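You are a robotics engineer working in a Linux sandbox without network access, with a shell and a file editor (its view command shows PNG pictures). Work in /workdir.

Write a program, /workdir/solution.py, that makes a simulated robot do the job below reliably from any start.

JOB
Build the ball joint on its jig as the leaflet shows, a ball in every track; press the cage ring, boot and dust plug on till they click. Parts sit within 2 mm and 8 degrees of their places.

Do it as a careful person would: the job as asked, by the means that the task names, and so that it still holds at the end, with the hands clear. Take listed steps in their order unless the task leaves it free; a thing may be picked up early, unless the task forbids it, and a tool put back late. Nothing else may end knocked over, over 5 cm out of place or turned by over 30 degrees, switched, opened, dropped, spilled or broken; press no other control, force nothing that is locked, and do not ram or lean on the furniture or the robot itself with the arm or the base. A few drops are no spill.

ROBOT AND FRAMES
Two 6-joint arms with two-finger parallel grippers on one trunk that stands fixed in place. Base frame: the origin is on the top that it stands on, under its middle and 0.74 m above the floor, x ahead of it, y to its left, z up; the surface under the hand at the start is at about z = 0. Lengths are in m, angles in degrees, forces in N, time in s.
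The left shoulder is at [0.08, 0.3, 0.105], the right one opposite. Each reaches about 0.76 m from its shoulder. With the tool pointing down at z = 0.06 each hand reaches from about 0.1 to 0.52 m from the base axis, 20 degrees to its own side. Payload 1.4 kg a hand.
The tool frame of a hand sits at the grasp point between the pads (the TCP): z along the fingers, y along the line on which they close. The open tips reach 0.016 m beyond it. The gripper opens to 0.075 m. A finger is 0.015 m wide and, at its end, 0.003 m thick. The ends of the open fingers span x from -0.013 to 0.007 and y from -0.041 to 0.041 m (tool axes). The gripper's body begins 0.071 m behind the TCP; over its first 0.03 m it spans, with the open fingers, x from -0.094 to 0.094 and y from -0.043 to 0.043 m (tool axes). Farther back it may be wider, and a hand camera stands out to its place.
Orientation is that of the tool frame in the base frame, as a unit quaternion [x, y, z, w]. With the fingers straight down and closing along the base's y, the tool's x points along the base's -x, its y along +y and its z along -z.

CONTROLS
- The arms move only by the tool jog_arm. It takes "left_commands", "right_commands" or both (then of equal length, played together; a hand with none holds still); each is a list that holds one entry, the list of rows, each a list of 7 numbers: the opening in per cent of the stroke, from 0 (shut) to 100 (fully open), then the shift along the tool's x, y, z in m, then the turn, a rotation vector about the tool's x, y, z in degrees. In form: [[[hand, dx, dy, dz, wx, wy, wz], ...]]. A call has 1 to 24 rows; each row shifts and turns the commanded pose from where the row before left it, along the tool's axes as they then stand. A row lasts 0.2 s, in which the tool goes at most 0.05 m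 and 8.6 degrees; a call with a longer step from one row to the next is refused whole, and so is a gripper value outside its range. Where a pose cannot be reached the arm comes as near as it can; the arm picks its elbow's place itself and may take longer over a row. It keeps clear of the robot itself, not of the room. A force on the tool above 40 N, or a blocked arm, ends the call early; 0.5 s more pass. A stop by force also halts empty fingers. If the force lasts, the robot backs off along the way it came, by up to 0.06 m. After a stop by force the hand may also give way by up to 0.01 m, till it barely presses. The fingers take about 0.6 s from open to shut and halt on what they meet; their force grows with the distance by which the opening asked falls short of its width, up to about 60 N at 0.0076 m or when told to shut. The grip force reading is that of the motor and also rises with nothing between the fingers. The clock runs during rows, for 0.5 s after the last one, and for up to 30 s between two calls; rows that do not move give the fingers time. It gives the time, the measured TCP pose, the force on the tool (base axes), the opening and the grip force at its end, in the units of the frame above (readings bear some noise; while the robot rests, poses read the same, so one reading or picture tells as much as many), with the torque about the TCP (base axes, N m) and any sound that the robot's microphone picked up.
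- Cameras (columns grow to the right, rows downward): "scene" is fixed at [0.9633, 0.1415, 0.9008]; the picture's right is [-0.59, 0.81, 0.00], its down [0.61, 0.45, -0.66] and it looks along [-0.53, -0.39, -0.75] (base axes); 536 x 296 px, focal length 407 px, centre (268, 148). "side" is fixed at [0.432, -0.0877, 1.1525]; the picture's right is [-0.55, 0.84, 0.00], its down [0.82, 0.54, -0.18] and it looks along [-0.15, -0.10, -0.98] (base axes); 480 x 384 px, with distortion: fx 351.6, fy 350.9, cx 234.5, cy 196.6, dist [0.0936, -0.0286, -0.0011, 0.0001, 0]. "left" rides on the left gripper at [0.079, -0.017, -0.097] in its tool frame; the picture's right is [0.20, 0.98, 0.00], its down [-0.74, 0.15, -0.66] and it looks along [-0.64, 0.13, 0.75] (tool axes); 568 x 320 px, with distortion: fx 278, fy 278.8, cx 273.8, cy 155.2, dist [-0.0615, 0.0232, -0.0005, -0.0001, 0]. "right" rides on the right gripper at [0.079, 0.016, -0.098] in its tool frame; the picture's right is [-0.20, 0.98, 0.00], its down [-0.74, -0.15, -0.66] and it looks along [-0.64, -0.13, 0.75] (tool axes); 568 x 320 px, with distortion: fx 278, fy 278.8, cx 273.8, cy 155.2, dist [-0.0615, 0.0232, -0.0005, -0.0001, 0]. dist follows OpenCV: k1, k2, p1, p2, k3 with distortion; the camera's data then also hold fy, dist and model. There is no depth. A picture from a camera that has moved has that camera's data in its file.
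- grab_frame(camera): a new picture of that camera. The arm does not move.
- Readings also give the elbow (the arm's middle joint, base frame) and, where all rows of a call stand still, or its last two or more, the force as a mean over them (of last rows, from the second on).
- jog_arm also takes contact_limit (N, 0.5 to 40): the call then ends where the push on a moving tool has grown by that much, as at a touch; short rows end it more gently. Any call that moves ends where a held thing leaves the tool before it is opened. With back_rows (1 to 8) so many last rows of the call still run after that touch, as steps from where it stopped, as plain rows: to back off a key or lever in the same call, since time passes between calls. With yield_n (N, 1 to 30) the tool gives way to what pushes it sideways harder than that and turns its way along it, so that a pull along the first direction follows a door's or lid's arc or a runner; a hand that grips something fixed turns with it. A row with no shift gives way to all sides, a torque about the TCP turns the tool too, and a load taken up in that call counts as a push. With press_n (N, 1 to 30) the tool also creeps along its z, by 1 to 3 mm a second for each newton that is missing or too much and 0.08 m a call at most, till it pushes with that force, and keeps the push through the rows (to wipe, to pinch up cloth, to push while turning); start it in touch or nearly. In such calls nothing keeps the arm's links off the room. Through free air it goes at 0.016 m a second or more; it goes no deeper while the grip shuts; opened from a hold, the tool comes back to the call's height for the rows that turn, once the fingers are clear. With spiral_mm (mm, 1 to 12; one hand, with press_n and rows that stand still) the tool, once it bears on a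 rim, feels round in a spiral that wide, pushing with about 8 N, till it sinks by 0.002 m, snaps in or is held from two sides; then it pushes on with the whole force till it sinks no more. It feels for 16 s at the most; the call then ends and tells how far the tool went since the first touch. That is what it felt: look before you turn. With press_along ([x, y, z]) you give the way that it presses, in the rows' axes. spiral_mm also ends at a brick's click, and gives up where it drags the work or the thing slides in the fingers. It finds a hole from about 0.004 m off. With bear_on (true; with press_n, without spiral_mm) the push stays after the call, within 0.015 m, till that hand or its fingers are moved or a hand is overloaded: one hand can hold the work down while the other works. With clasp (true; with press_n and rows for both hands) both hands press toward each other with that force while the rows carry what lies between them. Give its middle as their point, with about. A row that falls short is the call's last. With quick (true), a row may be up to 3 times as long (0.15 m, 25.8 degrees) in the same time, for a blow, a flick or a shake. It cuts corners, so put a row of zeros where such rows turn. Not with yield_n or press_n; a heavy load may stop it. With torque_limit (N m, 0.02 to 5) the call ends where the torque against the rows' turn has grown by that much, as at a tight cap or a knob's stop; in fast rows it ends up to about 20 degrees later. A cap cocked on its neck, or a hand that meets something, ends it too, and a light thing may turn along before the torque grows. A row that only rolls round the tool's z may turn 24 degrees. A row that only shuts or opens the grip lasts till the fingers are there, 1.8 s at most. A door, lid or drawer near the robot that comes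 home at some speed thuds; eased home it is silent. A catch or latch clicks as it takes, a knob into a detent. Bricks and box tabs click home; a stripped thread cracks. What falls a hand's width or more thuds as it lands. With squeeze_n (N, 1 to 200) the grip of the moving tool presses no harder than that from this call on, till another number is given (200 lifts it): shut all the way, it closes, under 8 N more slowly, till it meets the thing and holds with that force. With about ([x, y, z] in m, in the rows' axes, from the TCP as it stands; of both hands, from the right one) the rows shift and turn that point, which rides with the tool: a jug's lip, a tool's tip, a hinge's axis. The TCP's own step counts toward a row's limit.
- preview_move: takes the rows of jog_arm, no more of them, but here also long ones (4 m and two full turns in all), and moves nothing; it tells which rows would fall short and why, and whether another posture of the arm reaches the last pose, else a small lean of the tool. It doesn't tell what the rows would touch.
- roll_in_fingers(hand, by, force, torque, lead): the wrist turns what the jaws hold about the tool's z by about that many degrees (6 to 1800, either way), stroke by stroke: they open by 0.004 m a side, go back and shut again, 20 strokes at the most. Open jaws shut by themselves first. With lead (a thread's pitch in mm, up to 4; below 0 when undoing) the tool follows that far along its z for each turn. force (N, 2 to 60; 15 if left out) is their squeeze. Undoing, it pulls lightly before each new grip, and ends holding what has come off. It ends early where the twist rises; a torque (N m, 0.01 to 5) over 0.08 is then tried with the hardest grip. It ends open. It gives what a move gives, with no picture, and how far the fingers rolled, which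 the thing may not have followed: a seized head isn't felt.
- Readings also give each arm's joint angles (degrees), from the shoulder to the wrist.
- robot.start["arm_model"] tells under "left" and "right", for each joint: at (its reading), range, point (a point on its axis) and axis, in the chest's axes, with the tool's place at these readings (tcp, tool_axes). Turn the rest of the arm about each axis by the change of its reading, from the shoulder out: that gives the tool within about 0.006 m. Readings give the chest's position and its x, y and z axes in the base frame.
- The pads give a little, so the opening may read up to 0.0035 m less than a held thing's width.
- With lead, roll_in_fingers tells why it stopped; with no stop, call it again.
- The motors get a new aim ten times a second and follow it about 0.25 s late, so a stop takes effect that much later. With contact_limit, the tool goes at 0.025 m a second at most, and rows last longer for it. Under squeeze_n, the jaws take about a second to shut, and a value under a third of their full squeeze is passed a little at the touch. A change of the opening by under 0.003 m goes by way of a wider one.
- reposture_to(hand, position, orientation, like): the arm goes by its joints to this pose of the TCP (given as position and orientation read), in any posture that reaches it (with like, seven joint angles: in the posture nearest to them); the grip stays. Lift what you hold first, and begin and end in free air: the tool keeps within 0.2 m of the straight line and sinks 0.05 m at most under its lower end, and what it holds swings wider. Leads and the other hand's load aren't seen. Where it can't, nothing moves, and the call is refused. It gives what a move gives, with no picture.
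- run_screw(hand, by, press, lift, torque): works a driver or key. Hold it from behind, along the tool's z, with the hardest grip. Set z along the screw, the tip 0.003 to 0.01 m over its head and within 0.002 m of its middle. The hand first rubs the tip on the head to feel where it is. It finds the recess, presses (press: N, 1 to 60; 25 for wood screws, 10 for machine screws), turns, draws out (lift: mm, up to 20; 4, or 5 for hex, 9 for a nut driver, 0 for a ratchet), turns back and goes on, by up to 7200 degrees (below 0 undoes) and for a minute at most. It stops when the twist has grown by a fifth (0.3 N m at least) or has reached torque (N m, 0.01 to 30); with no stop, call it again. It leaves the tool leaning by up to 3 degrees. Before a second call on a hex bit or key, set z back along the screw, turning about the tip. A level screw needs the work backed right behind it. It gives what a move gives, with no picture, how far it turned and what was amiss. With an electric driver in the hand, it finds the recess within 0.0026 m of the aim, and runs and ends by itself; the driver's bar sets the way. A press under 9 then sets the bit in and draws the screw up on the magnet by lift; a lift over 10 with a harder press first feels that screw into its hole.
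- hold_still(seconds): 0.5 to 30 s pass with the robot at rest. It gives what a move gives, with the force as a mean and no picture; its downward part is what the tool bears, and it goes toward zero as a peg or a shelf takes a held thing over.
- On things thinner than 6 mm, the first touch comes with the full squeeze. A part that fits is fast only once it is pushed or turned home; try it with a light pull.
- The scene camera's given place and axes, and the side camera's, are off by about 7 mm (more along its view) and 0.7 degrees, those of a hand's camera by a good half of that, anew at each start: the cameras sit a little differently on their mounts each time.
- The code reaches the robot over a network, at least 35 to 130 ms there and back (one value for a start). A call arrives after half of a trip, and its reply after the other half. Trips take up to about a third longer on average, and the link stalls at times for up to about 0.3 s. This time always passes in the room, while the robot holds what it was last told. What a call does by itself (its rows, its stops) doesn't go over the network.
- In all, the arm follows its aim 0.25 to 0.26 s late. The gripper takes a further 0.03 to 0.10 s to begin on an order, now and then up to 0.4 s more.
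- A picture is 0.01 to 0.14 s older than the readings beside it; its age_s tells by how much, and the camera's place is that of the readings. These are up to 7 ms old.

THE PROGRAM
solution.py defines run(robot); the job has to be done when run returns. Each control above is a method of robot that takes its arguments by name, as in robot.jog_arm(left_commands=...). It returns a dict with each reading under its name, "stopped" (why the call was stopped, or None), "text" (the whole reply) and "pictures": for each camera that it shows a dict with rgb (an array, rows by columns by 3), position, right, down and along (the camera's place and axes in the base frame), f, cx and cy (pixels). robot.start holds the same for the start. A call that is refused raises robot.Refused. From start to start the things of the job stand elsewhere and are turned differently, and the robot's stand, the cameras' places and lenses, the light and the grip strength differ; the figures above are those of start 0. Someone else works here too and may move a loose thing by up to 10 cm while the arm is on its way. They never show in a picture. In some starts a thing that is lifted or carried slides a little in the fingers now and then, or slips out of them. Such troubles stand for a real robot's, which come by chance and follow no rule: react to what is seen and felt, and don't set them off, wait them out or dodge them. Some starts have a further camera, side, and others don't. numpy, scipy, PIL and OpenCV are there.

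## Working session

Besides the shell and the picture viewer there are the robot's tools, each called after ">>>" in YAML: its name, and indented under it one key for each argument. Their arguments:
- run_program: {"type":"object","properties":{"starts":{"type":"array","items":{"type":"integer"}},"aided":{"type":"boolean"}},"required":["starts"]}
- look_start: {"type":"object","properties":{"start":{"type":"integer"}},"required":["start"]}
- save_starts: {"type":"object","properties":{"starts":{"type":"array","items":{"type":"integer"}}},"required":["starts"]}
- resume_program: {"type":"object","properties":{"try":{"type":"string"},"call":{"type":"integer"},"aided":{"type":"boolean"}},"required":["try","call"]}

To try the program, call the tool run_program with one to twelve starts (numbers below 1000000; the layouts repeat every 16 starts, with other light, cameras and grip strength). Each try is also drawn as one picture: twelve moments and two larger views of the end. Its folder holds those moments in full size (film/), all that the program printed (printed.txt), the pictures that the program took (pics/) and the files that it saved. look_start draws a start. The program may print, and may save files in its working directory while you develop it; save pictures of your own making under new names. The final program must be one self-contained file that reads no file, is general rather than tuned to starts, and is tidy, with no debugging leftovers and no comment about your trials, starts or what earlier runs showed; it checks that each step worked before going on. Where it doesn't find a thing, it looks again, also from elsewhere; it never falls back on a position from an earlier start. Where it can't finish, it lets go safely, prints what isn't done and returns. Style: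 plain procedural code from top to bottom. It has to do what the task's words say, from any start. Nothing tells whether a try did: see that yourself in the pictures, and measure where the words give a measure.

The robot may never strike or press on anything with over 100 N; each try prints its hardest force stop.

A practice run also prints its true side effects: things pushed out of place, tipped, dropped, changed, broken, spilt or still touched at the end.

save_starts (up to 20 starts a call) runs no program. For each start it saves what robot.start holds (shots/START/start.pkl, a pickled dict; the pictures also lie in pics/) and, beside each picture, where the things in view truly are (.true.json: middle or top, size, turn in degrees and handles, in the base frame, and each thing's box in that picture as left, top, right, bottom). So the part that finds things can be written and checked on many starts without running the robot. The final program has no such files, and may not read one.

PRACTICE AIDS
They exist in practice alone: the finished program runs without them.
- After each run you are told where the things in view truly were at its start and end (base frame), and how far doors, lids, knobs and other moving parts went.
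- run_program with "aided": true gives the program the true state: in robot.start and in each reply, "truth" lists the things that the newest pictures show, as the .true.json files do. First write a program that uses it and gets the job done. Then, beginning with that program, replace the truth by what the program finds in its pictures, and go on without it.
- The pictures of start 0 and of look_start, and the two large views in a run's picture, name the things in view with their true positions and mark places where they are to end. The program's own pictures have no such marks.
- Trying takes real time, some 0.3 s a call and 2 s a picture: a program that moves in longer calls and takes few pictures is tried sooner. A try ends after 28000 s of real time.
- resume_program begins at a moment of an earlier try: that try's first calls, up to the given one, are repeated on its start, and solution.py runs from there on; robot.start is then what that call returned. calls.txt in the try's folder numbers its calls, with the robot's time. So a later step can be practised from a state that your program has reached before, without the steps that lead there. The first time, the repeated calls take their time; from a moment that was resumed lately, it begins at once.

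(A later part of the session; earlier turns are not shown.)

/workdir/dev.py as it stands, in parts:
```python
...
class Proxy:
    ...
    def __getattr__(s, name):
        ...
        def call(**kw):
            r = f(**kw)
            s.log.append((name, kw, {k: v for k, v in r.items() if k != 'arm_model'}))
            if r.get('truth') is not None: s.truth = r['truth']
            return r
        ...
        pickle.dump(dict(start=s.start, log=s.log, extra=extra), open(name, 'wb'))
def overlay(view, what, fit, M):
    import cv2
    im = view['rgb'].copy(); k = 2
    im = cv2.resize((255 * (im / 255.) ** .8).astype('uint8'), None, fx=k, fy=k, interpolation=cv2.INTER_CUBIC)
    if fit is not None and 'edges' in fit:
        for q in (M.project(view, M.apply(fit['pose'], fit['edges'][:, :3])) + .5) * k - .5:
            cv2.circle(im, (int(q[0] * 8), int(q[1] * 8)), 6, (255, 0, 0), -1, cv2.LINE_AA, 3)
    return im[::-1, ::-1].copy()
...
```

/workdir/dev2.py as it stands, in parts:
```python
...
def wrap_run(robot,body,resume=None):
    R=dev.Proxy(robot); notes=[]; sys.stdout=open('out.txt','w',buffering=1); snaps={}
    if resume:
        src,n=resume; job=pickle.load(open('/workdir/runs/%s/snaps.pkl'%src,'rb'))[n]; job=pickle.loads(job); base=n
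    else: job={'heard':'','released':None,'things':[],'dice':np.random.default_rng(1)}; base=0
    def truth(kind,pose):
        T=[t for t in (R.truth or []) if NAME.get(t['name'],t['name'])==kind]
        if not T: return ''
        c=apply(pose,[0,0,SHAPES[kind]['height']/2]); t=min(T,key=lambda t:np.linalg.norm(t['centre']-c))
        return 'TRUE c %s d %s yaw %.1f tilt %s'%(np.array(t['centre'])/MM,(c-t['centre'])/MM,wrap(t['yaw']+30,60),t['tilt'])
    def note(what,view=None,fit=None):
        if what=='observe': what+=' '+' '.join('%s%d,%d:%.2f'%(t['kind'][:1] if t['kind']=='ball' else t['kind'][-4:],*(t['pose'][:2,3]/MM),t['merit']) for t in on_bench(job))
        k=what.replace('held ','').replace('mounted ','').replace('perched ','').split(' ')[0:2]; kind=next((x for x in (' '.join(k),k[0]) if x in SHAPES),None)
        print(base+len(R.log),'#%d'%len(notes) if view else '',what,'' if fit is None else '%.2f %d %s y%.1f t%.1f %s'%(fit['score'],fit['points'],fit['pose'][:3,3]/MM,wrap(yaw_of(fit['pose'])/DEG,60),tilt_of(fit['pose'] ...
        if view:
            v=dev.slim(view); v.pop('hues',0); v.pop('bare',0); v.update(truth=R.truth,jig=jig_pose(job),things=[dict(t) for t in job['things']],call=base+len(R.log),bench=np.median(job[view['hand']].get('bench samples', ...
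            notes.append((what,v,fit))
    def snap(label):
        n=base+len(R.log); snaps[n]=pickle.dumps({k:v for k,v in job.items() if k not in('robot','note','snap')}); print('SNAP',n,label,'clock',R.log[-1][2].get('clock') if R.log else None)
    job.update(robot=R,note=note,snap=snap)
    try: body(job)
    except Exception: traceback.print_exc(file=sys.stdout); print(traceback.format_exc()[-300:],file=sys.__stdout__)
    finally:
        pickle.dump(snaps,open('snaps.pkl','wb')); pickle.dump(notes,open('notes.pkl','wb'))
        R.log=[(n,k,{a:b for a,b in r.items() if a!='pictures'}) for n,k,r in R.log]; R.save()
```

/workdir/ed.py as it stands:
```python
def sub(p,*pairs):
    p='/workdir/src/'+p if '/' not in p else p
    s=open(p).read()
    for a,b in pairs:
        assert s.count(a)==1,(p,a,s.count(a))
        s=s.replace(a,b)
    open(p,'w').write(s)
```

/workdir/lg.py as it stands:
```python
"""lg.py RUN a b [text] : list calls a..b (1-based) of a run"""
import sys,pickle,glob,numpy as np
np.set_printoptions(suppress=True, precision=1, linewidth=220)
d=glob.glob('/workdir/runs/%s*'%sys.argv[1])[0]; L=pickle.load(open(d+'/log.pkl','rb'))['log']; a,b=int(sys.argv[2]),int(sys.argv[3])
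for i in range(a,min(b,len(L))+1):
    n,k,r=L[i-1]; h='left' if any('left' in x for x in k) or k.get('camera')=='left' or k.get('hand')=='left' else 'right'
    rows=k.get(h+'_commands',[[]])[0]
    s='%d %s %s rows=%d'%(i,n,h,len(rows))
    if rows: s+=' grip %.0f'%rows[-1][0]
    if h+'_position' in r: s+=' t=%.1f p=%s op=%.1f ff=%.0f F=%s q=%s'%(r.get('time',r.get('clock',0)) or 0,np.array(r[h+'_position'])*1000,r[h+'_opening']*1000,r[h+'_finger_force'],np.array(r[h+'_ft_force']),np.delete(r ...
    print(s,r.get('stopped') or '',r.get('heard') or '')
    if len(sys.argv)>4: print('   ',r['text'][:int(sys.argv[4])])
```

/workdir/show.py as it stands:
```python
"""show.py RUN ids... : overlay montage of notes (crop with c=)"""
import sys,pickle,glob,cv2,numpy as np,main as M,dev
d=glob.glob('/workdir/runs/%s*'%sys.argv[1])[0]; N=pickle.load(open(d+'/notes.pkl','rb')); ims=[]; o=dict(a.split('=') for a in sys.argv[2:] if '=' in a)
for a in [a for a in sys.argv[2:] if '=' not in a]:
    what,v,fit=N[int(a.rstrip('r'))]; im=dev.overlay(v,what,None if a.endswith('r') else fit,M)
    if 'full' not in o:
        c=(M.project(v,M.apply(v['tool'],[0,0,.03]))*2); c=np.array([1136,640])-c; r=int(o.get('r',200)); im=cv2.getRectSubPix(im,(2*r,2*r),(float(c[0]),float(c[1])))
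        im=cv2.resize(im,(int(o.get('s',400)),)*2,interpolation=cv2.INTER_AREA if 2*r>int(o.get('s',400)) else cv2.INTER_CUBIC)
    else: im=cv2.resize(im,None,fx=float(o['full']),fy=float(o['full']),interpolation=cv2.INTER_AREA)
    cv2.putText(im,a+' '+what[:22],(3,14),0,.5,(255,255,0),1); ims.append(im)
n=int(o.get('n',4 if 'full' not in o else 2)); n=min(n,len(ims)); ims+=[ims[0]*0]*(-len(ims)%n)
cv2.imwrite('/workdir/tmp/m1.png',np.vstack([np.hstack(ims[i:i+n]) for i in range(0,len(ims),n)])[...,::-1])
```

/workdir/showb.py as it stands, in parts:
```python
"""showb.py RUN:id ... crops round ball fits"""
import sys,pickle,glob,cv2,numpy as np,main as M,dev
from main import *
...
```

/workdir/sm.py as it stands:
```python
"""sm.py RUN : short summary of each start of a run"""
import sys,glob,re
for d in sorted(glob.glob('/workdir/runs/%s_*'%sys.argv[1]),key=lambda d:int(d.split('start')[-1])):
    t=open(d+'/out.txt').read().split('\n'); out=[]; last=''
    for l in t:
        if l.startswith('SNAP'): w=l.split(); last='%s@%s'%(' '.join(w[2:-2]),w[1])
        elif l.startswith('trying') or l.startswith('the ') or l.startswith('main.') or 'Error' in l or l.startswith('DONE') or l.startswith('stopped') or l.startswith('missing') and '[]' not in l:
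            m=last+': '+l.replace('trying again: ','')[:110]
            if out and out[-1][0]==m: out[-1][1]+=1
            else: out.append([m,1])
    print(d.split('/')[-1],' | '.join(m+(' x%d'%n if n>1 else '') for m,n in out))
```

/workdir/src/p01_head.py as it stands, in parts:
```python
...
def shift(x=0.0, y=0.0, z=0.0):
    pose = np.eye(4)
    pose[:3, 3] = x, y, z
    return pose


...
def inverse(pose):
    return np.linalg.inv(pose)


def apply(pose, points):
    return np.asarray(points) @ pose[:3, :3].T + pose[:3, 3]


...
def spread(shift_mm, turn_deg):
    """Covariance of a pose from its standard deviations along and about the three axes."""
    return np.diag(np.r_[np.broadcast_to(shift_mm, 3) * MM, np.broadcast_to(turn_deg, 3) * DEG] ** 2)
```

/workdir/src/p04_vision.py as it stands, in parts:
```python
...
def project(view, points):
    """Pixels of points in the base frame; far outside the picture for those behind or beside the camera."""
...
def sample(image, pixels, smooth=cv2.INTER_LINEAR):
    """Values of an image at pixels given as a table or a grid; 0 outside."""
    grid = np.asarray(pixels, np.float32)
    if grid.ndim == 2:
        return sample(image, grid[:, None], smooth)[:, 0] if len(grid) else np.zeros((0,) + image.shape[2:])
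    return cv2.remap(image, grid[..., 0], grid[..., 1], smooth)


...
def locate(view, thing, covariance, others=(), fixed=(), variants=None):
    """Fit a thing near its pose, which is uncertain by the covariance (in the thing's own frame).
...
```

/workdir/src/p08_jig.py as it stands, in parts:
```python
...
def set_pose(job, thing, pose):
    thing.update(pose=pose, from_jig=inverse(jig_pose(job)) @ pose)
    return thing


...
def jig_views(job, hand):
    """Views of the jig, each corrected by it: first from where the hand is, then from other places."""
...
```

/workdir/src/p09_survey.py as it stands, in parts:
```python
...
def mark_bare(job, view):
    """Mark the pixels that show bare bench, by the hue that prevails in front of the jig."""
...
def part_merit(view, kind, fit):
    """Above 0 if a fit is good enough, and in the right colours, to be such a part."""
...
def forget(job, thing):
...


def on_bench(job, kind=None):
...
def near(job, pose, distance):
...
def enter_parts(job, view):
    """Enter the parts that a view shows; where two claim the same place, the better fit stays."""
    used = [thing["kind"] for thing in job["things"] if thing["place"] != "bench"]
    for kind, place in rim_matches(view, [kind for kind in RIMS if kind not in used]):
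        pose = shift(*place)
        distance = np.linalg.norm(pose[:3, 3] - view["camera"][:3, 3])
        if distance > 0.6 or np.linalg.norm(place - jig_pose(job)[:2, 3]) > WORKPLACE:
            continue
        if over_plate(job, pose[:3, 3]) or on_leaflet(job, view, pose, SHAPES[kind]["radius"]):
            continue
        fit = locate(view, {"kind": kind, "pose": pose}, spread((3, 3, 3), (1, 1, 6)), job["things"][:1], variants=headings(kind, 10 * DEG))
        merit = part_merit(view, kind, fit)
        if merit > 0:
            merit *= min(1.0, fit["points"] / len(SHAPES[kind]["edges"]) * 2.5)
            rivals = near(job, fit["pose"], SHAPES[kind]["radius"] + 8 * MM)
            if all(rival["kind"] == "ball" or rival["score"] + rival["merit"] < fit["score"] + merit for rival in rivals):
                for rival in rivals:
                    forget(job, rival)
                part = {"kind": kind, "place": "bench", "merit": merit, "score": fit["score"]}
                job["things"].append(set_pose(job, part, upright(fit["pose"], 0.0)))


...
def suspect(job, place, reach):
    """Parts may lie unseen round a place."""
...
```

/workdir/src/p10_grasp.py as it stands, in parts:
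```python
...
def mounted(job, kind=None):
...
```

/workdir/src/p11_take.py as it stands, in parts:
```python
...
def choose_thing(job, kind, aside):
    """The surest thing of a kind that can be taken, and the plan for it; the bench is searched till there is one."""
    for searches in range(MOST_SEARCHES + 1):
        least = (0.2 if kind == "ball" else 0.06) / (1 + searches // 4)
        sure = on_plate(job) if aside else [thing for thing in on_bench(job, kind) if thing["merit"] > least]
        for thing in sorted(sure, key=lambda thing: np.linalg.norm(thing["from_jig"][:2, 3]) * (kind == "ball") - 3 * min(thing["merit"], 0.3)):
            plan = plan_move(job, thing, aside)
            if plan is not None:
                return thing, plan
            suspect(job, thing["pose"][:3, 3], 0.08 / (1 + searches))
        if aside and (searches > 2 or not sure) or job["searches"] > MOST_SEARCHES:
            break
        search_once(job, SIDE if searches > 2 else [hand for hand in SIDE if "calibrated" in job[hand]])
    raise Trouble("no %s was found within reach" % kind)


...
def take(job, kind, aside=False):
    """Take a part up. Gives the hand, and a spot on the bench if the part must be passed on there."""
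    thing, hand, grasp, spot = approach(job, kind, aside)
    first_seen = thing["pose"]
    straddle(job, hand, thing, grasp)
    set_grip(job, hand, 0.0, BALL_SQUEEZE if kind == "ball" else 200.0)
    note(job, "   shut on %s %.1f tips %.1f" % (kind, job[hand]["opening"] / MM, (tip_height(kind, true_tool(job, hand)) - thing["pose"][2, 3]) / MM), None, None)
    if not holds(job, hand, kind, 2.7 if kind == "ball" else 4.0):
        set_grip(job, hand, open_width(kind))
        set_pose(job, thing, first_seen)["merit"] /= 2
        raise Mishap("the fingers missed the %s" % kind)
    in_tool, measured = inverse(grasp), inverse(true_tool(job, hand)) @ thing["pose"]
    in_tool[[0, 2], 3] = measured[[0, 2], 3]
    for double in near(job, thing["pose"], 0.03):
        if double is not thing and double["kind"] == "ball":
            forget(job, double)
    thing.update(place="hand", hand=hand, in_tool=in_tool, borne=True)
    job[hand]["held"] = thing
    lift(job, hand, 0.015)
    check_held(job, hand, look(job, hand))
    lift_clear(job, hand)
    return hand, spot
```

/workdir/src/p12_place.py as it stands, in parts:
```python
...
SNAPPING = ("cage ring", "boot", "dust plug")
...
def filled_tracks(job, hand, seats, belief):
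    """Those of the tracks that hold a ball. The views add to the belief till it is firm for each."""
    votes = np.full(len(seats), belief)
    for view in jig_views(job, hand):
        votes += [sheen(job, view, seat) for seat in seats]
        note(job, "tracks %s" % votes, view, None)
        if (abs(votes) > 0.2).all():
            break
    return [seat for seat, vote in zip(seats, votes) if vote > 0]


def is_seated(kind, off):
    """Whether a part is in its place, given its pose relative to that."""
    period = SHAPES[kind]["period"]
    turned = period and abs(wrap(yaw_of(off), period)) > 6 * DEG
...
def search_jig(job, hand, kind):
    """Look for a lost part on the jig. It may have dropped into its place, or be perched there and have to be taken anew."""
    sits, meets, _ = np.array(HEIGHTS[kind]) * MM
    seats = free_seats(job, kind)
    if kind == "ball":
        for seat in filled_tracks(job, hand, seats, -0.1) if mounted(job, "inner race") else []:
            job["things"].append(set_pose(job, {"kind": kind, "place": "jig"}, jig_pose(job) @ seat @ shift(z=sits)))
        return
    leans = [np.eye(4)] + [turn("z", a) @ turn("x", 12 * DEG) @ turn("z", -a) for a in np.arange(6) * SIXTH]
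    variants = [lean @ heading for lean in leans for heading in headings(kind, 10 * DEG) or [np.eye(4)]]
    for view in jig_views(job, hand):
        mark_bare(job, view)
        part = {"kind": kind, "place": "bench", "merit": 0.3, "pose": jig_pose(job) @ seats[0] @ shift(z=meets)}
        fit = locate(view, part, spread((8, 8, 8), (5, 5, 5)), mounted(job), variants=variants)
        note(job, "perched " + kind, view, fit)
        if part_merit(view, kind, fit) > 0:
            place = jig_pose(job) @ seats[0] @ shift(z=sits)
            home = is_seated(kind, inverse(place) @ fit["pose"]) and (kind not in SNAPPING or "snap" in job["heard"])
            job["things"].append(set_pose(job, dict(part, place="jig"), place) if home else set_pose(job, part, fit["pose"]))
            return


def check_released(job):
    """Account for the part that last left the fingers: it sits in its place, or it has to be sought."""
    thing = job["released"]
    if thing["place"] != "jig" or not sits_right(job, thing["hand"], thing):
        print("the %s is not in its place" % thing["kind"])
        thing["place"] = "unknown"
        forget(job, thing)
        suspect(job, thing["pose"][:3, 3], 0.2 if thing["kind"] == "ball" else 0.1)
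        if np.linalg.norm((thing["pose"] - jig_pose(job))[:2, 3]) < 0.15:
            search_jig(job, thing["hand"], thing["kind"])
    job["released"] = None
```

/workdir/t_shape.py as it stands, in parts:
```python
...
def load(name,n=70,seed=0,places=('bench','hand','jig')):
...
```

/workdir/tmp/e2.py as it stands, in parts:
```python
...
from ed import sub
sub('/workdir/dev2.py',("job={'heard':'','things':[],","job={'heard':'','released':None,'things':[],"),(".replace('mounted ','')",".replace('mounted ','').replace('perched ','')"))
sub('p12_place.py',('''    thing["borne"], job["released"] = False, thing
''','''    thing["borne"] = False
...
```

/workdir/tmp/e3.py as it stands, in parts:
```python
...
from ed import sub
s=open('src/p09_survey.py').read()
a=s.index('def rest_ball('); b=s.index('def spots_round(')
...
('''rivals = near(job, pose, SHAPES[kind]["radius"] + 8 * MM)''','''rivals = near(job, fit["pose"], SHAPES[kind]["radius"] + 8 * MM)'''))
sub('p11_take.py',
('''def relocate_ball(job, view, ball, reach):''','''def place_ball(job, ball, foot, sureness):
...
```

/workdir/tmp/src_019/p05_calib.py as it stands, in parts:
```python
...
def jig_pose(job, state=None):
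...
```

```bash
cd /workdir && for s in 101 110; do echo == $s; cat runs/023_start$s/printed.txt | tail -n 5; tail -n 3 runs/023_start$s/calls.txt | cut -c1-200; ls -la --time-style=full-iso runs/023_start$s | head -12; done; free -m; nproc; cat /sys/fs/cgroup/memory.max /sys/fs/cgroup/memory.events /sys/fs/cgroup/memory.peak 2>/dev/null; dmesg 2>/dev/null | tail -5; for d in runs/023_*; do stat -c '%w %y %n' $d/out.txt; done
```

```text
== 101
246 338.4 s jog_arm
247 339.4 s jog_arm
248 339.5 s grab_frame
total 1388
drwxr-xr-x  4 agent agent    4096 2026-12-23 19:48:00.820351194 +0000 .
drwxr-xr-x 67 agent agent    4096 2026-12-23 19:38:13.528329729 +0000 ..
-rw-r--r--  1 agent agent    5206 1970-01-01 00:00:00.000000000 +0000 calls.txt
drwxr-xr-x  2 agent agent    4096 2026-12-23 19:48:00.780351192 +0000 film
-rw-r--r--  1 agent agent 1373330 1970-01-01 00:00:00.000000000 +0000 film.png
-rw-r--r--  1 agent agent   13831 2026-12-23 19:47:18.660349653 +0000 out.txt
drwxr-xr-x  2 agent agent    4096 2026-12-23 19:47:17.391359818 +0000 pics
-rw-r--r--  1 agent agent       0 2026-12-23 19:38:13.916791172 +0000 printed.txt
-rw-r--r--  1 agent agent     371 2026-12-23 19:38:13.363128775 +0000 solution.py
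== 110
330 380.2 s jog_arm
331 381.2 s jog_arm
332 381.2 s grab_frame
total 1432
drwxr-xr-x  4 agent agent    4096 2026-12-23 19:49:10.636353746 +0000 .
drwxr-xr-x 67 agent agent    4096 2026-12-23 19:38:13.528329729 +0000 ..
-rw-r--r--  1 agent agent    6852 1970-01-01 00:00:00.000000000 +0000 calls.txt
drwxr-xr-x  2 agent agent    4096 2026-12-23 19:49:10.524353742 +0000 film
-rw-r--r--  1 agent agent 1418692 1970-01-01 00:00:00.000000000 +0000 film.png
-rw-r--r--  1 agent agent   15276 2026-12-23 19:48:37.875519541 +0000 out.txt
drwxr-xr-x  2 agent agent    4096 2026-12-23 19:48:37.176598153 +0000 pics
-rw-r--r--  1 agent agent       0 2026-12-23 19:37:46.428328738 +0000 printed.txt
-rw-r--r--  1 agent agent     371 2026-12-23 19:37:45.848855175 +0000 solution.py
               total        used        free      shared  buff/cache   available
Mem:            3984         324        2542          13        1358        3660
Swap:              0           0           0
2
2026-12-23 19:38:14.369267335 +0000 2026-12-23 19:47:18.660349653 +0000 runs/023_start101/out.txt
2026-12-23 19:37:20.520327791 +0000 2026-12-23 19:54:57.854068423 +0000 runs/023_start102/out.txt
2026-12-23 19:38:10.740329627 +0000 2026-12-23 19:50:29.373365785 +0000 runs/023_start103/out.txt
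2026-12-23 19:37:44.700328675 +0000 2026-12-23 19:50:28.856356605 +0000 runs/023_start105/out.txt
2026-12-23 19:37:47.336328772 +0000 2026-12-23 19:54:43.312649309 +0000 runs/023_start106/out.txt
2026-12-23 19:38:11.512329655 +0000 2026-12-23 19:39:24.516332323 +0000 runs/023_start107/out.txt
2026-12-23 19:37:20.084327776 +0000 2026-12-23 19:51:14.177669995 +0000 runs/023_start108/out.txt
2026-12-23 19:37:46.568328744 +0000 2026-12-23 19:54:26.660834112 +0000 runs/023_start109/out.txt
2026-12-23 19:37:46.784328751 +0000 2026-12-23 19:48:37.875519541 +0000 runs/023_start110/out.txt
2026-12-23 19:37:20.628327795 +0000 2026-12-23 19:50:47.316357279 +0000 runs/023_start113/out.txt
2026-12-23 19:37:17.772327691 +0000 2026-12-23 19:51:46.872616566 +0000 runs/023_start115/out.txt
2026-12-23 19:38:14.780329775 +0000 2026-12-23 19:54:44.576365951 +0000 runs/023_start116/out.txt
```

```bash
cd /workdir && sed -n '/SNAP 105/,$p' runs/023_start101/out.txt | cut -c1-200 | head -30; grep -n "notes.pkl\|snaps.pkl\|log.pkl" show.py showb.py lg.py final.py sm.py; cat final.py
```

```text
SNAP 105 inner race clock None
109 #41 inner race 0.50 192 [282.08 413.48   0.27] y22.2 t1.0 TRUE c [288. 402.  17.] d [-5.63 11.47  0.27] yaw 22.0 tilt 0
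111 #42 inner race 0.53 192 [282.33 412.96  -0.02] y21.7 t0.8 TRUE c [288. 402.  17.] d [-5.44 11.   -0.02] yaw 22.0 tilt 0
113 #43 inner race 0.52 180 [282.92 412.75   0.22] y21.9 t0.6 TRUE c [288. 402.  17.] d [-4.91 10.8   0.22] yaw 22.0 tilt 0
115     shut on inner race 29.0 tips 22.4 
trying again: the inner race is not between the fingers
the inner race is not in its place
121 #44 jig 0.74 173 [280.25 282.13  -1.27] y0.5 t0.2 
121 #45 perched inner race 
124 #46 jig 0.68 802 [277.42 279.4   -0.24] y0.4 t0.3 
124 #47 perched inner race 0.37 148 [283.62 271.36  48.25] y-18.7 t9.2 TRUE c [288. 402.  17.] d [  -1.95 -131.86   48.03] yaw 21.0 tilt 0
128 #48 jig 0.70 1024 [275.78 279.85  -1.7 ] y0.6 t0.8 
128 #49 perched inner race 0.48 182 [288.35 295.99  53.08] y-19.4 t15.4 TRUE c [288. 402.  17.] d [   2.31 -101.95   52.47] yaw 21.0 tilt 0
132 #50 observe boot413,32:0.24 b375,245:0.50 b360,123:0.50 b296,168:0.50 b295,22:0.48 b290,-7:0.15 ring401,310:0.27 plug198,235:0.31 b107,24:0.25 b77,118:0.46 b217,758:0.09 b337,-95:0.03 b383,-93:0.0
136 #51 observe boot413,32:0.24 b375,245:0.50 b360,123:0.50 b296,168:0.50 b295,22:0.48 b290,-7:0.15 ring401,310:0.27 plug198,235:0.31 b107,24:0.25 b77,118:0.46 b217,758:0.08 b337,-95:0.03 b383,-93:0.0
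140 #52 observe boot413,32:0.24 b376,242:0.50 b362,123:0.50 b297,167:0.50 b295,22:0.50 b290,-7:0.05 ring401,310:0.27 plug198,235:0.31 b107,24:0.25 b77,118:0.46 b217,758:0.08 b337,-95:0.03 b383,-93:0.0
148 #53 observe boot413,32:0.24 b378,243:0.50 b362,123:0.50 b297,167:0.50 b295,22:0.50 b290,-7:0.05 ring401,310:0.27 plug198,235:0.31 b107,24:0.25 b77,118:0.46 b217,758:0.08 b337,-95:0.03 b383,-93:0.0
154 #54 jig 0.68 642 [273.   292.8   24.02] y3.1 t4.1 
158 #55 jig 0.67 730 [281.33 281.3    8.  ] y-0.8 t1.5 
161 #56 jig 0.68 810 [281.62 276.44  -0.03] y-0.7 t0.2 
164 #57 jig 0.52 796 [283.83 272.28  -5.94] y-0.8 t0.6 
167 #58 jig 0.53 654 [268.84 286.55  10.81] y-0.0 t1.3 
167 #59 observe boot407,24:0.24 b377,235:0.50 b358,116:0.50 b295,163:0.50 b289,16:0.50 b283,-12:0.05 ring401,302:0.27 plug196,232:0.31 b102,27:0.50 b79,116:0.50 b227,754:0.08 b328,-101:0.03 b374,-100:
167 #60 observe boot407,24:0.24 b374,230:0.50 b358,116:0.50 b295,162:0.50 b289,16:0.50 ring401,302:0.27 plug196,232:0.31 b102,27:0.50 b79,116:0.50 b227,754:0.08 race288,290:0.30 b205,742:0.02 race282,
167 #61 observe boot407,24:0.24 b375,228:0.50 b359,116:0.50 b297,164:0.50 b289,16:0.50 ring401,302:0.27 plug196,232:0.31 b102,27:0.50 b79,116:0.50 b227,754:0.08 race288,290:0.30 b205,742:0.02 race282,
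167 #62 observe boot407,24:0.24 b375,228:0.50 b360,111:0.50 b296,155:0.50 b289,16:0.50 ring401,302:0.27 plug196,232:0.31 b102,22:0.50 b77,113:0.50 b227,754:0.08 race288,290:0.30 b205,742:0.02 race282,
167 #63 observe boot407,24:0.24 b375,228:0.50 b360,111:0.50 b296,155:0.50 b289,16:0.50 ring401,302:0.27 plug196,232:0.31 b98,21:0.50 b74,116:0.50 b227,754:0.08 race288,290:0.30 b205,742:0.02 race282,4
172 #64 observe boot407,24:0.24 b372,226:0.50 b360,111:0.50 b294,159:0.50 b289,16:0.50 ring401,302:0.27 plug196,232:0.31 b98,21:0.50 b71,116:0.50 b227,754:0.08 race288,290:0.30 b205,742:0.02 race282,4
176 #65 observe boot407,24:0.24 b372,226:0.50 b360,111:0.50 b295,163:0.50 b289,16:0.50 ring401,302:0.27 plug196,232:0.31 b98,21:0.49 b71,116:0.50 b227,754:0.08 race288,290:0.30 b205,742:0.02 race282,4
180 #66 observe boot407,24:0.24 b374,224:0.50 b361,114:0.50 b296,163:0.50 b289,16:0.50 ring401,302:0.27 plug196,232:0.31 b98,21:0.49 b71,116:0.50 b227,754:0.08 race288,290:0.30 b205,742:0.02 race282,4
show.py:3:d=glob.glob('/workdir/runs/%s*'%sys.argv[1])[0]; N=pickle.load(open(d+'/notes.pkl','rb')); ims=[]; o=dict(a.split('=') for a in sys.argv[2:] if '=' in a)
showb.py:17:        r,ids=a.split(':'); N=pickle.load(open(glob.glob('/workdir/runs/%s*'%r)[0]+'/notes.pkl','rb'))
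lg.py:4:d=glob.glob('/workdir/runs/%s*'%sys.argv[1])[0]; L=pickle.load(open(d+'/log.pkl','rb'))['log']; a,b=int(sys.argv[2]),int(sys.argv[3])
final.py:4:    N=pickle.load(open(d+'/notes.pkl','rb'))
"""final.py RUN: last known true places of the job's parts, from the aided log"""
import sys,glob,pickle,numpy as np
for d in sorted(glob.glob('/workdir/runs/%s_*'%sys.argv[1]),key=lambda d:int(d.split('start')[-1])):
    N=pickle.load(open(d+'/notes.pkl','rb'))
    best=0
    for w,v,f in N[-25:]:
        T=v['truth'] or []; j=v['jig'][:2,3]
        best=max(best,sum(t['name']=='steel ball' and abs(np.linalg.norm(np.array(t['centre'][:2])-j)-.0277)<.014 and abs(t['centre'][2]-.0357)<.002 for t in T))
    print(d.split('/')[-1],'balls seated',best)
```

```bash
cd /workdir && cat src/p05*.py; sed -n 1,60p src/p03*.py
```

```text
# ---------------------------------------------------------------- correcting the arms' readings
#
# One Kalman filter holds, for each arm, the error of each joint reading (a lasting offset, a passing
# one and the play) and the error of its camera's mount, and besides these the jig's place.

MOUNTS = {"left": (78.56, -16.32, -97.38, -34.35, -27.97, 74.69), "right": (78.65, 16.21, -98.46, -29.52, -36.22, 96.81)}
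FIRST_ERROR = {"left": 0, "right": 24}
JIG_PLACE = slice(48, 51)
OFFSET_SPREAD = np.array([1.0, 1.0, 1.2, 2.5, 2.5, 3.5]) * DEG
PASSING_SPREAD = np.array([0.13, 0.15, 0.17, 0.25, 0.35, 0.2]) * DEG
PLAY = np.array([0.04, 0.03, 0.03, 0.08, 0.1, 0.03]) * DEG


def errors_of(hand, group):
    """Where an arm's offsets (0), passing offsets (1), play (2) or mount error (3) lie in the filter's state."""
    return slice(FIRST_ERROR[hand] + 6 * group, FIRST_ERROR[hand] + 6 * group + 6)


def start_filter(job):
    job["state"] = np.r_[np.tile(np.r_[np.zeros(12), PLAY, np.zeros(6)], 2), np.zeros(3)]
    arm = np.r_[OFFSET_SPREAD, PASSING_SPREAD, np.full(6, 0.08 * DEG), np.full(3, 4 * MM), np.full(3, 0.25 * DEG)]
    job["covariance"] = np.diag(np.r_[arm, arm, 15 * MM, 15 * MM, 3 * DEG] ** 2)


def joint_errors(job, hand, state=None, slack=None):
    state = job["state"] if state is None else state
    slack = job[hand]["slack"] if slack is None else slack
    return state[errors_of(hand, 0)] + state[errors_of(hand, 1)] - state[errors_of(hand, 2)] * slack


def true_joints(job, hand, state=None):
    return job[hand]["joints"] + joint_errors(job, hand, state)


def true_tool(job, hand, state=None):
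    return tool_pose(hand, true_joints(job, hand, state))


def mount(job, hand, state=None):
    """The camera's pose in the tool frame."""
    error = (job["state"] if state is None else state)[errors_of(hand, 3)]
    return step_to_pose(np.array(MOUNTS[hand]) * np.r_[[MM] * 3, [DEG] * 3] + np.r_[error[:3], 0, 0, 0]) @ step_to_pose(np.r_[0, 0, 0, error[3:]])


def jig_pose(job, state=None):
    x, y, heading = (job["state"] if state is None else state)[JIG_PLACE]
    return shift(x, y) @ turn("z", heading)


def let_drift(job, hand, travel):
    """The passing offsets are forgotten as the joints travel."""
    kept = np.exp(-(travel + 0.3 * travel.max()) / (25 * DEG))
    scale = np.ones(len(job["state"]))
    scale[errors_of(hand, 1)] = kept
    job["state"] = job["state"] * scale
    job["covariance"] = job["covariance"] * np.outer(scale, scale)
    job["covariance"][errors_of(hand, 1), errors_of(hand, 1)] += np.diag((1 - kept ** 2) * PASSING_SPREAD ** 2)


def state_slopes(relative, state):
    """Change of a pose, given as a function of the filter's state, with that state."""
    back = inverse(relative(state))
    return np.array([pose_to_step(back @ relative(state + step)) for step in np.eye(len(state)) * 1e-6]).T * 1e6


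def seen_by(job, hand, placed):
    """A thing's pose in the camera's frame as a function of the state; placed gives it in the base frame."""
    return lambda state: inverse(true_tool(job, hand, state) @ mount(job, hand, state)) @ placed(state)


def uncertainty(job, relative):
    slopes = state_slopes(relative, job["state"])
    return slopes @ job["covariance"] @ slopes.T


def learn(job, view, fit, relative, floor):
    """Take a fit into the filter; floor is the covariance of what no picture can tell better."""
    measured = inverse(view["camera"]) @ fit["pose"]
    soften = np.linalg.inv(np.eye(6) + fit["information"] @ floor)
    information, pull = soften @ fit["information"], soften @ fit["pull"]
    before, state, stiffness = job["state"], job["state"], np.linalg.inv(job["covariance"])
    for _ in range(3):
        slopes = state_slopes(relative, state)
        miss = pose_to_step(inverse(measured) @ relative(state))
        total = stiffness + slopes.T @ information @ slopes
        state = state + np.linalg.solve(total, slopes.T @ (pull - information @ miss) - stiffness @ (state - before))
    job["state"], job["covariance"] = state, np.linalg.inv(total)
    place_view(job, view)


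def place_view(job, view):
    """Give a hand camera's view, taken in the arm's present posture, its best known pose."""
    view["joints"], view["tool"] = true_joints(job, view["hand"]), true_tool(job, view["hand"])
    view["camera"] = view["tool"] @ mount(job, view["hand"])


def look(job, hand):
    """A new view from a hand's camera."""
    reply = job["robot"].grab_frame(camera=hand)
    job["heard"] += str(reply.get("heard") or "")
    view = make_view(reply["pictures"][hand], np.eye(4))
    view.update(hand=hand, opening=job[hand]["opening"])
    place_view(job, view)
    view["fingers"] = finger_mask(view)
    return view


def learn_mount(job, hand):
    """Find where the camera truly sits from the open fingers in its picture."""
    view = look(job, hand)
    tool, edges, best = view["tool"], finger_edges(hand, view["opening"]), (-1.0, None)
    for depth in np.arange(-12, 13, 3) * MM:
        pose = shift(*(view["camera"][:3, 2] * depth)) @ tool
        merit = agreement_map(view, pose, edges, 36)
        row, column = np.unravel_index(merit.argmax(), merit.shape)
        aside = view["camera"][:3, :2] @ [column - 36, row - 36] * (0.112 + depth) / view["lens"][0, 0]
        if merit.max() > best[0]:
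            best = merit.max(), shift(*aside) @ pose

    def relative(state):
        return inverse(mount(job, hand, state))
    pose, information, pull = refine(view, best[1], edges, tool, uncertainty(job, relative), (5, 4, 3, 2, 1.5, 1.5))
    if agreement(view, pose, edges) < 0.5:
        return False
    learn(job, view, {"pose": pose, "information": information, "pull": pull}, relative, spread(0.15, 0.1))
    return True


# ---------------------------------------------------------------- the shapes of jig and parts (mm)
#
# Each shape stands on z = 0. Lobes, bolt holes, cage fingers and hexagon corners lie on its x axis,
# ball tracks 30 degrees from it; the jig's label is on its -x side. A shape has
#   edges   rows of a point and the edge's direction there
#   walls   cones (r0, z0, r1, z1) whose outline depends on the view
#   solid   tells which points lie inside it
#   hull    upright cylinders (x, y, radius, top) that enclose it
#   period  the turn after which it looks the same, 0 if it is round

def circle(radius, z, x=0.0, y=0.0, start=0.0, end=2 * np.pi):
    count = max(4, int(radius * (end - start) / 2.5), int((end - start) * 1.3))
    a = start + (np.arange(count) + 0.5) * (end - start) / count
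    return np.c_[x + radius * np.cos(a), y + radius * np.sin(a), np.full(count, z), -np.sin(a), np.cos(a), 0 * a]


def line(start, end):
    start, span = np.array(start, float), np.subtract(end, start)
    count = max(2, int(np.linalg.norm(span) / 2.5))
    along = (np.arange(count)[:, None] + 0.5) / count
    return np.c_[start + along * span, np.tile(span / np.linalg.norm(span), (count, 1))]


def rectangle(x0, x1, y, z):
    corners = [(x0, -y, z), (x1, -y, z), (x1, y, z), (x0, y, z)]
    return np.vstack([line(corners[i - 1], corners[i]) for i in range(4)])


def sixfold(*edges):
    edges = np.vstack(edges)
    return np.vstack([np.c_[apply(t, edges[:, :3]), apply(t, edges[:, 3:])] for t in turn("z", np.arange(6) * SIXTH)])


def hexagon(corner, z):
    return sixfold(line((corner, 0, z), (corner / 2, corner * np.sin(SIXTH), z)))


def tracked_wall(radius, pitch, track, top, outward):
    """Edges of a cylinder wall into which six ball tracks are cut."""
    land = SIXTH / 2 - np.arccos((radius ** 2 + pitch ** 2 - track ** 2) / (2 * radius * pitch))
    mouth = np.arccos((radius ** 2 - pitch ** 2 - track ** 2) / (2 * track * pitch))
    start, end = (-mouth, mouth) if outward else (mouth, 2 * np.pi - mouth)
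    x, y = radius * np.cos(land), radius * np.sin(land)
    edges = [line((x, side * y, 0), (x, side * y, top)) for side in (-1, 1)]
    for z in (0, top):
        edges += [circle(radius, z, 0, 0, -land, land),
                  circle(track, z, pitch * np.cos(SIXTH / 2), pitch / 2, SIXTH / 2 + start, SIXTH / 2 + end)]
    return sixfold(*edges)


def folded(x, y):
    """Radius of points, and their x and y once turned and mirrored into the first 30 degrees."""
    radius, angle = np.hypot(x, y), abs(wrap(np.arctan2(y, x), SIXTH))
    return radius, radius * np.cos(angle), radius * np.sin(angle)


def off_track(u, v, pitch):
    return np.hypot(u - pitch * np.cos(SIXTH / 2), v - pitch / 2)
```

```bash
cd /workdir && python3 - <<'E'
from ed import sub
sub('/workdir/dev.py',("""s.log.append((name, kw, {k: v for k, v in r.items() if k != 'arm_model'}))""","""s.log.append((name, kw, {k: v for k, v in r.items() if k not in ('arm_model', 'pictures')}))"""),
('def overlay(','''def notes(d):
    import glob
    if not d.startswith('/') and not d.startswith('runs'): d = glob.glob('/workdir/runs/%s' % d)[0]
    f = open(d + '/notes.pkl', 'rb'); out = []
    try:
        while True:
            x = pickle.load(f)
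            if isinstance(x, list): return x
            out.append(x)
    except Exception: return out
def snap(run, n):
    return pickle.loads(zlib.decompress(open('/workdir/runs/%s/snap%d.pkl' % (run, n), 'rb').read()))
def overlay('''))
sub('/workdir/dev2.py',("notes=[]; sys","notes=[]; nf=open('notes.pkl','wb'); sys"),
("job=pickle.load(open('/workdir/runs/%s/snaps.pkl'%src,'rb'))[n]; job=pickle.loads(job); base=n","job=dev.snap(src,n); base=n"),
("notes.append((what,v,fit))","notes.append(0); pickle.dump((what,v,fit),nf); nf.flush()"),
("snaps[n]=pickle.dumps({k:v for k,v in job.items() if k not in('robot','note','snap')}); print('SNAP',n,label,'clock',R.log[-1][2].get('clock') if R.log else None)",
 "open('snap%d.pkl'%n,'wb').write(zlib.compress(pickle.dumps({k:v for k,v in job.items() if k not in('robot','note','snap')}),1)); print('SNAP',n,label,'clock',resource.getrusage(0).ru_maxrss//1024)"),
("except Exception: traceback","except Exception: snap('fail'); traceback"),
("        pickle.dump(snaps,open('snaps.pkl','wb')); pickle.dump(notes,open('notes.pkl','wb'))\n",""),
("import sys,pickle,","import zlib,resource,sys,pickle,"))
sub('/workdir/show.py',("pickle.load(open(d+'/notes.pkl','rb'))","dev.notes(d)"))
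sub('/workdir/showb.py',("pickle.load(open(glob.glob('/workdir/runs/%s*'%r)[0]+'/notes.pkl','rb'))","dev.notes(r)"))
sub('/workdir/final.py',("pickle.load(open(d+'/notes.pkl','rb'))","dev.notes(d)"),("import sys,","import dev,sys,"))

sub('p12_place.py',('''    for view in jig_views(job, hand):
        mark_bare(job, view)
        part = {"kind": kind, "place": "bench", "merit": 0.3, "pose": jig_pose(job) @ seats[0] @ shift(z=meets)}
        fit = locate(view, part, spread((8, 8, 8), (5, 5, 5)), mounted(job), variants=variants)
        note(job, "perched " + kind, view, fit)
        if part_merit(view, kind, fit) > 0:
            place = jig_pose(job) @ seats[0] @ shift(z=sits)
            home = is_seated(kind, inverse(place) @ fit["pose"]) and (kind not in SNAPPING or "snap" in job["heard"])
            job["things"].append(set_pose(job, dict(part, place="jig"), place) if home else set_pose(job, part, fit["pose"]))
            return
''','''    part, sightings_ = {"kind": kind, "place": "bench", "merit": 0.2}, []
    for view in jig_views(job, hand):
        mark_bare(job, view)
        for from_jig in sightings_:
            fit = locate(view, dict(part, pose=jig_pose(job) @ from_jig), spread(1.2, 2), mounted(job))
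            note(job, "perched " + kind, view, fit)
            if part_merit(view, kind, fit) > 0:
                place = jig_pose(job) @ seats[0] @ shift(z=sits)
                home = is_seated(kind, inverse(place) @ fit["pose"]) and (kind not in SNAPPING or "snap" in job["heard"])
                job["things"].append(set_pose(job, dict(part, place="jig"), place) if home else set_pose(job, part, fit["pose"]))
                return
        fit = locate(view, dict(part, pose=jig_pose(job) @ seats[0] @ shift(z=meets)), spread(8, 5), mounted(job), variants=variants)
        note(job, "perched " + kind, view, fit)
        if part_merit(view, kind, fit) > 0:
            sightings_.append(inverse(jig_pose(job)) @ fit["pose"])
'''.replace('sightings_','glimpses')),
('''    """Look for a lost part on the jig. It may have dropped into its place, or be perched there and have to be taken anew."""''',
 '''    """Look for a lost part on the jig, in its place or perched there. Two views have to agree on it."""'''),
('[:2, 3]) < 0.15:','[:2, 3]) < 0.11:'))
sub('p11_take.py',('''            suspect(job, thing["pose"][:3, 3], 0.08 / (1 + searches))
''','''            suspect(job, thing["pose"][:3, 3], 0.08 / (1 + searches))
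            thing["merit"] -= 0.04
            if thing["merit"] <= 0:
                forget(job, thing)
'''),('''    for double in near(job, thing["pose"], 0.03):
        if double is not thing and double["kind"] == "ball":
            forget(job, double)
''','''    for double in near(job, thing["pose"], 0.03 if kind == "ball" else np.inf):
        if double is not thing and double["kind"] == kind:
            forget(job, double)
'''))
sub('p09_survey.py',('''    """Enter the parts that a view shows; where two claim the same place, the better fit stays."""
''','''    """Enter the parts that a view shows, and drop those whose place is bare. Of two in one place, the better fit stays."""
    for part in [part for part in on_bench(job) if part["kind"] != "ball"]:
        pixels = project(view, apply(part["pose"], SHAPES[part["kind"]]["edges"][:, :3]))
        if sample(np.float32(view["bare"]), pixels).mean() > 0.8:
            forget(job, part)
'''))
E
./build.sh; python3 lint.py
```

```text
undefined x in top
undefined y in top
undefined rim in top
2316 lines
```

>>> run_program:
  starts: [107,101,110]
  aided: true

```text
start 107: the program ran to its end; ended at 43 s after 28 calls; force stops 0; side effects: none; picture: runs/024_start107/film.png
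truly, at the start (base frame, m): outer race middle [0.158, 0.056, 0.013], turned 74.0 degrees; ball cage middle [0.279, 0.314, 0.009], turned 109.0 degrees; inner race middle [0.372, 0.298, 0.017], turned 114.0 degrees; steel ball middle [0.33, 0.205, 0.018], turned -7.0 degrees; steel ball middle [0.239, 0.055, 0.008], turned 79.0 degrees; steel ball middle [0.317, 0.132, 0.018], turned -83.0 degrees; steel ball middle [0.139, 0.191, 0.008], turned 7.0 degrees; steel ball middle [0.087, -0.124, 0.008], turned -41.0 degrees; steel ball middle [0.387, 0.014, 0.008], turned 151.0 degrees; cage ring middle [0.323, 0.057, 0.006], turned -65.0 degrees; rubber boot middle [0.492, -0.11, 0.035], turned -136.0 degrees; dust plug middle [0.412, 0.123, 0.015], turned -125.0 degrees; stepped jaw middle [0.383, -0.219, 0.012], turned -87.0 degrees; stepped jaw middle [0.327, -0.219, 0.012], turned -96.0 degrees; stepped jaw middle [0.267, -0.219, 0.012], turned -86.0 degrees; leaflet middle [0.593, 0.195, 0.133], turned -101.0 degrees
truly, at the end (base frame, m): outer race middle [0.158, 0.056, 0.013], turned 74.0 degrees; ball cage middle [0.279, 0.314, 0.009], turned 109.0 degrees; inner race middle [0.372, 0.298, 0.017], turned 114.0 degrees; steel ball middle [0.33, 0.205, 0.018], turned -7.0 degrees; steel ball middle [0.239, 0.055, 0.008], turned 79.0 degrees; steel ball middle [0.317, 0.132, 0.018], turned -83.0 degrees; steel ball middle [0.139, 0.191, 0.008], turned 7.0 degrees; steel ball middle [0.087, -0.124, 0.008], turned -41.0 degrees; steel ball middle [0.387, 0.014, 0.008], turned 151.0 degrees; cage ring middle [0.323, 0.057, 0.006], turned -65.0 degrees; rubber boot middle [0.492, -0.11, 0.035], turned -136.0 degrees; dust plug middle [0.412, 0.123, 0.015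], turned -125.0 degrees; stepped jaw middle [0.383, -0.219, 0.012], turned -87.0 degrees; stepped jaw middle [0.327, -0.219, 0.012], turned -96.0 degrees; stepped jaw middle [0.267, -0.219, 0.012], turned -86.0 degrees; ball holder middle [0.263, -0.065, 0.005], turned -90.0 degrees
ing(job))
    ~~~~~~~^^^^^
  File "/workdir/main.py", line 2289, in prepare
    search_once(job, [hand])
    ~~~~~~~~~~~^^^^^^^^^^^^^
  File "/workdir/main.py", line 1569, in search_once
    raise Trouble("no arm can get to a place to look from")
main.Trouble: no arm can get to a place to look from

start 101: the program ran to its end; ended at 504 s after 491 calls; force stops 0; side effects: none; picture: runs/024_start101/film.png
truly, at the start (base frame, m): outer race middle [0.397, 0.558, 0.013], turned -77.0 degrees; ball cage middle [0.188, 0.124, 0.009], turned 29.0 degrees; inner race middle [0.288, 0.402, 0.017], turned 172.0 degrees; steel ball middle [0.08, 0.111, 0.008], turned -24.0 degrees; steel ball middle [0.371, 0.116, 0.008], turned 30.0 degrees; steel ball middle [0.387, 0.231, 0.008], turned 133.0 degrees; steel ball middle [0.284, 0.015, 0.018], turned -59.0 degrees; steel ball middle [0.305, 0.161, 0.008], turned 97.0 degrees; steel ball middle [0.109, 0.022, 0.008], turned 80.0 degrees; cage ring middle [0.404, 0.302, 0.006], turned -19.0 degrees; rubber boot middle [0.415, 0.021, 0.035], turned 118.0 degrees; dust plug middle [0.201, 0.228, 0.015], turned 42.0 degrees; stepped jaw middle [0.383, -0.119, 0.012], turned -87.0 degrees; stepped jaw middle [0.327, -0.119, 0.012], turned -96.0 degrees; leaflet middle [0.617, -0.4, 0.133], turned -90.0 degrees; leaflet middle [0.612, 0.18, 0.133], turned -92.0 degrees
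truly, at the end (base frame, m): outer race middle [0.283, 0.27, 0.033], turned -90.0 degrees; ball cage middle [0.283, 0.27, 0.034], turned 29.0 degrees; inner race middle [0.283, 0.27, 0.042], turned 150.0 degrees; steel ball middle [0.283, 0.297, 0.036], turned 126.0 degrees; steel ball middle [0.306, 0.284, 0.036], turned 76.0 degrees; steel ball middle [0.259, 0.284, 0.036], turned 3.0 degrees; steel ball middle [0.307, 0.256, 0.036], turned -3.0 degrees; steel ball middle [0.259, 0.256, 0.036], turned 163.0 degrees; steel ball middle [0.283, 0.243, 0.036], turned 53.0 degrees; cage ring middle [0.283, 0.27, 0.05], turned -22.0 degrees; rubber boot middle [0.283, 0.27, 0.074], turned 150.0 degrees; dust plug middle [0.283, 0.27, 0.114], turned 117.0 degrees; stepped jaw middle [0.383, -0.119, 0.012], turned -87.0 degrees; stepped jaw middle [0.327, -0.119, 0.012], turned -96.0 degrees; leaflet middle [0.617, -0.4, 0.133], turned -90.0 degrees; stepped jaw middle [0.267, -0.119, 0.012], turned -86.0 degrees
DONE

start 110: the program ran to its end; ended at 692 s after 554 calls; force stops 0; side effects: none; picture: runs/024_start110/film.png
truly, at the start (base frame, m): outer race middle [0.005, -0.149, 0.013], turned 153.0 degrees; ball cage middle [0.104, 0.042, 0.009], turned 85.0 degrees; inner race middle [0.363, -0.116, 0.017], turned -62.0 degrees; steel ball middle [0.262, -0.277, 0.008], turned -79.0 degrees; steel ball middle [0.358, -0.547, 0.008], turned -139.0 degrees; steel ball middle [0.429, -0.347, 0.018], turned 22.0 degrees; steel ball middle [0.191, -0.214, 0.018], turned 13.0 degrees; steel ball middle [0.481, -0.233, 0.008], turned 175.0 degrees; steel ball middle [0.475, -0.286, 0.008], turned -48.0 degrees; cage ring middle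 [0.3, -0.044, 0.006], turned -129.0 degrees; rubber boot middle [0.174, -0.355, 0.035], turned -20.0 degrees; dust plug middle [0.351, -0.215, 0.015], turned 23.0 degrees; ball holder middle [0.373, -0.355, 0.005], turned -45.0 degrees; stepped jaw middle [0.527, -0.418, 0.012], turned -51.0 degrees; stepped jaw middle [0.485, -0.461, 0.012], turned -41.0 degrees; stepped jaw middle [0.567, -0.378, 0.012], turned -42.0 degrees
truly, at the end (base frame, m): outer race middle [0.221, -0.175, 0.033], turned -45.0 degrees; ball cage middle [0.221, -0.174, 0.034], turned 75.0 degrees; inner race middle [0.221, -0.174, 0.042], turned 15.0 degrees; steel ball middle [0.195, -0.182, 0.036], turned -58.0 degrees; steel ball middle [0.24, -0.194, 0.036], turned -111.0 degrees; steel ball middle [0.229, -0.148, 0.036], turned 79.0 degrees; steel ball middle [0.191, -0.214, 0.018], turned 13.0 degrees; steel ball middle [0.215, -0.201, 0.036], turned -70.0 degrees; steel ball middle [0.248, -0.168, 0.036], turned -19.0 degrees; cage ring middle [0.3, -0.044, 0.006], turned -129.0 degrees; rubber boot middle [0.174, -0.355, 0.035], turned -20.0 degrees; dust plug middle [0.351, -0.215, 0.015], turned 23.0 degrees; ball holder middle [0.372, -0.354, 0.005], turned -45.0 degrees; thumb nut middle [-0.136, 0.14, 0.007], turned -135.0 degrees; roller middle [-0.201, 0.028, 0.016], turned -45.0 degrees; stepped jaw middle [0.485, -0.461, 0.012], turned -41.0 degrees
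89, in approach
    thing, (hand, grasp, spot) = choose_thing(job, kind, aside)
                                 ~~~~~~~~~~~~^^^^^^^^^^^^^^^^^^
  File "/workdir/main.py", line 1883, in choose_thing
    raise Trouble("no %s was found within reach" % kind)
main.Trouble: no ball was found within reach
```

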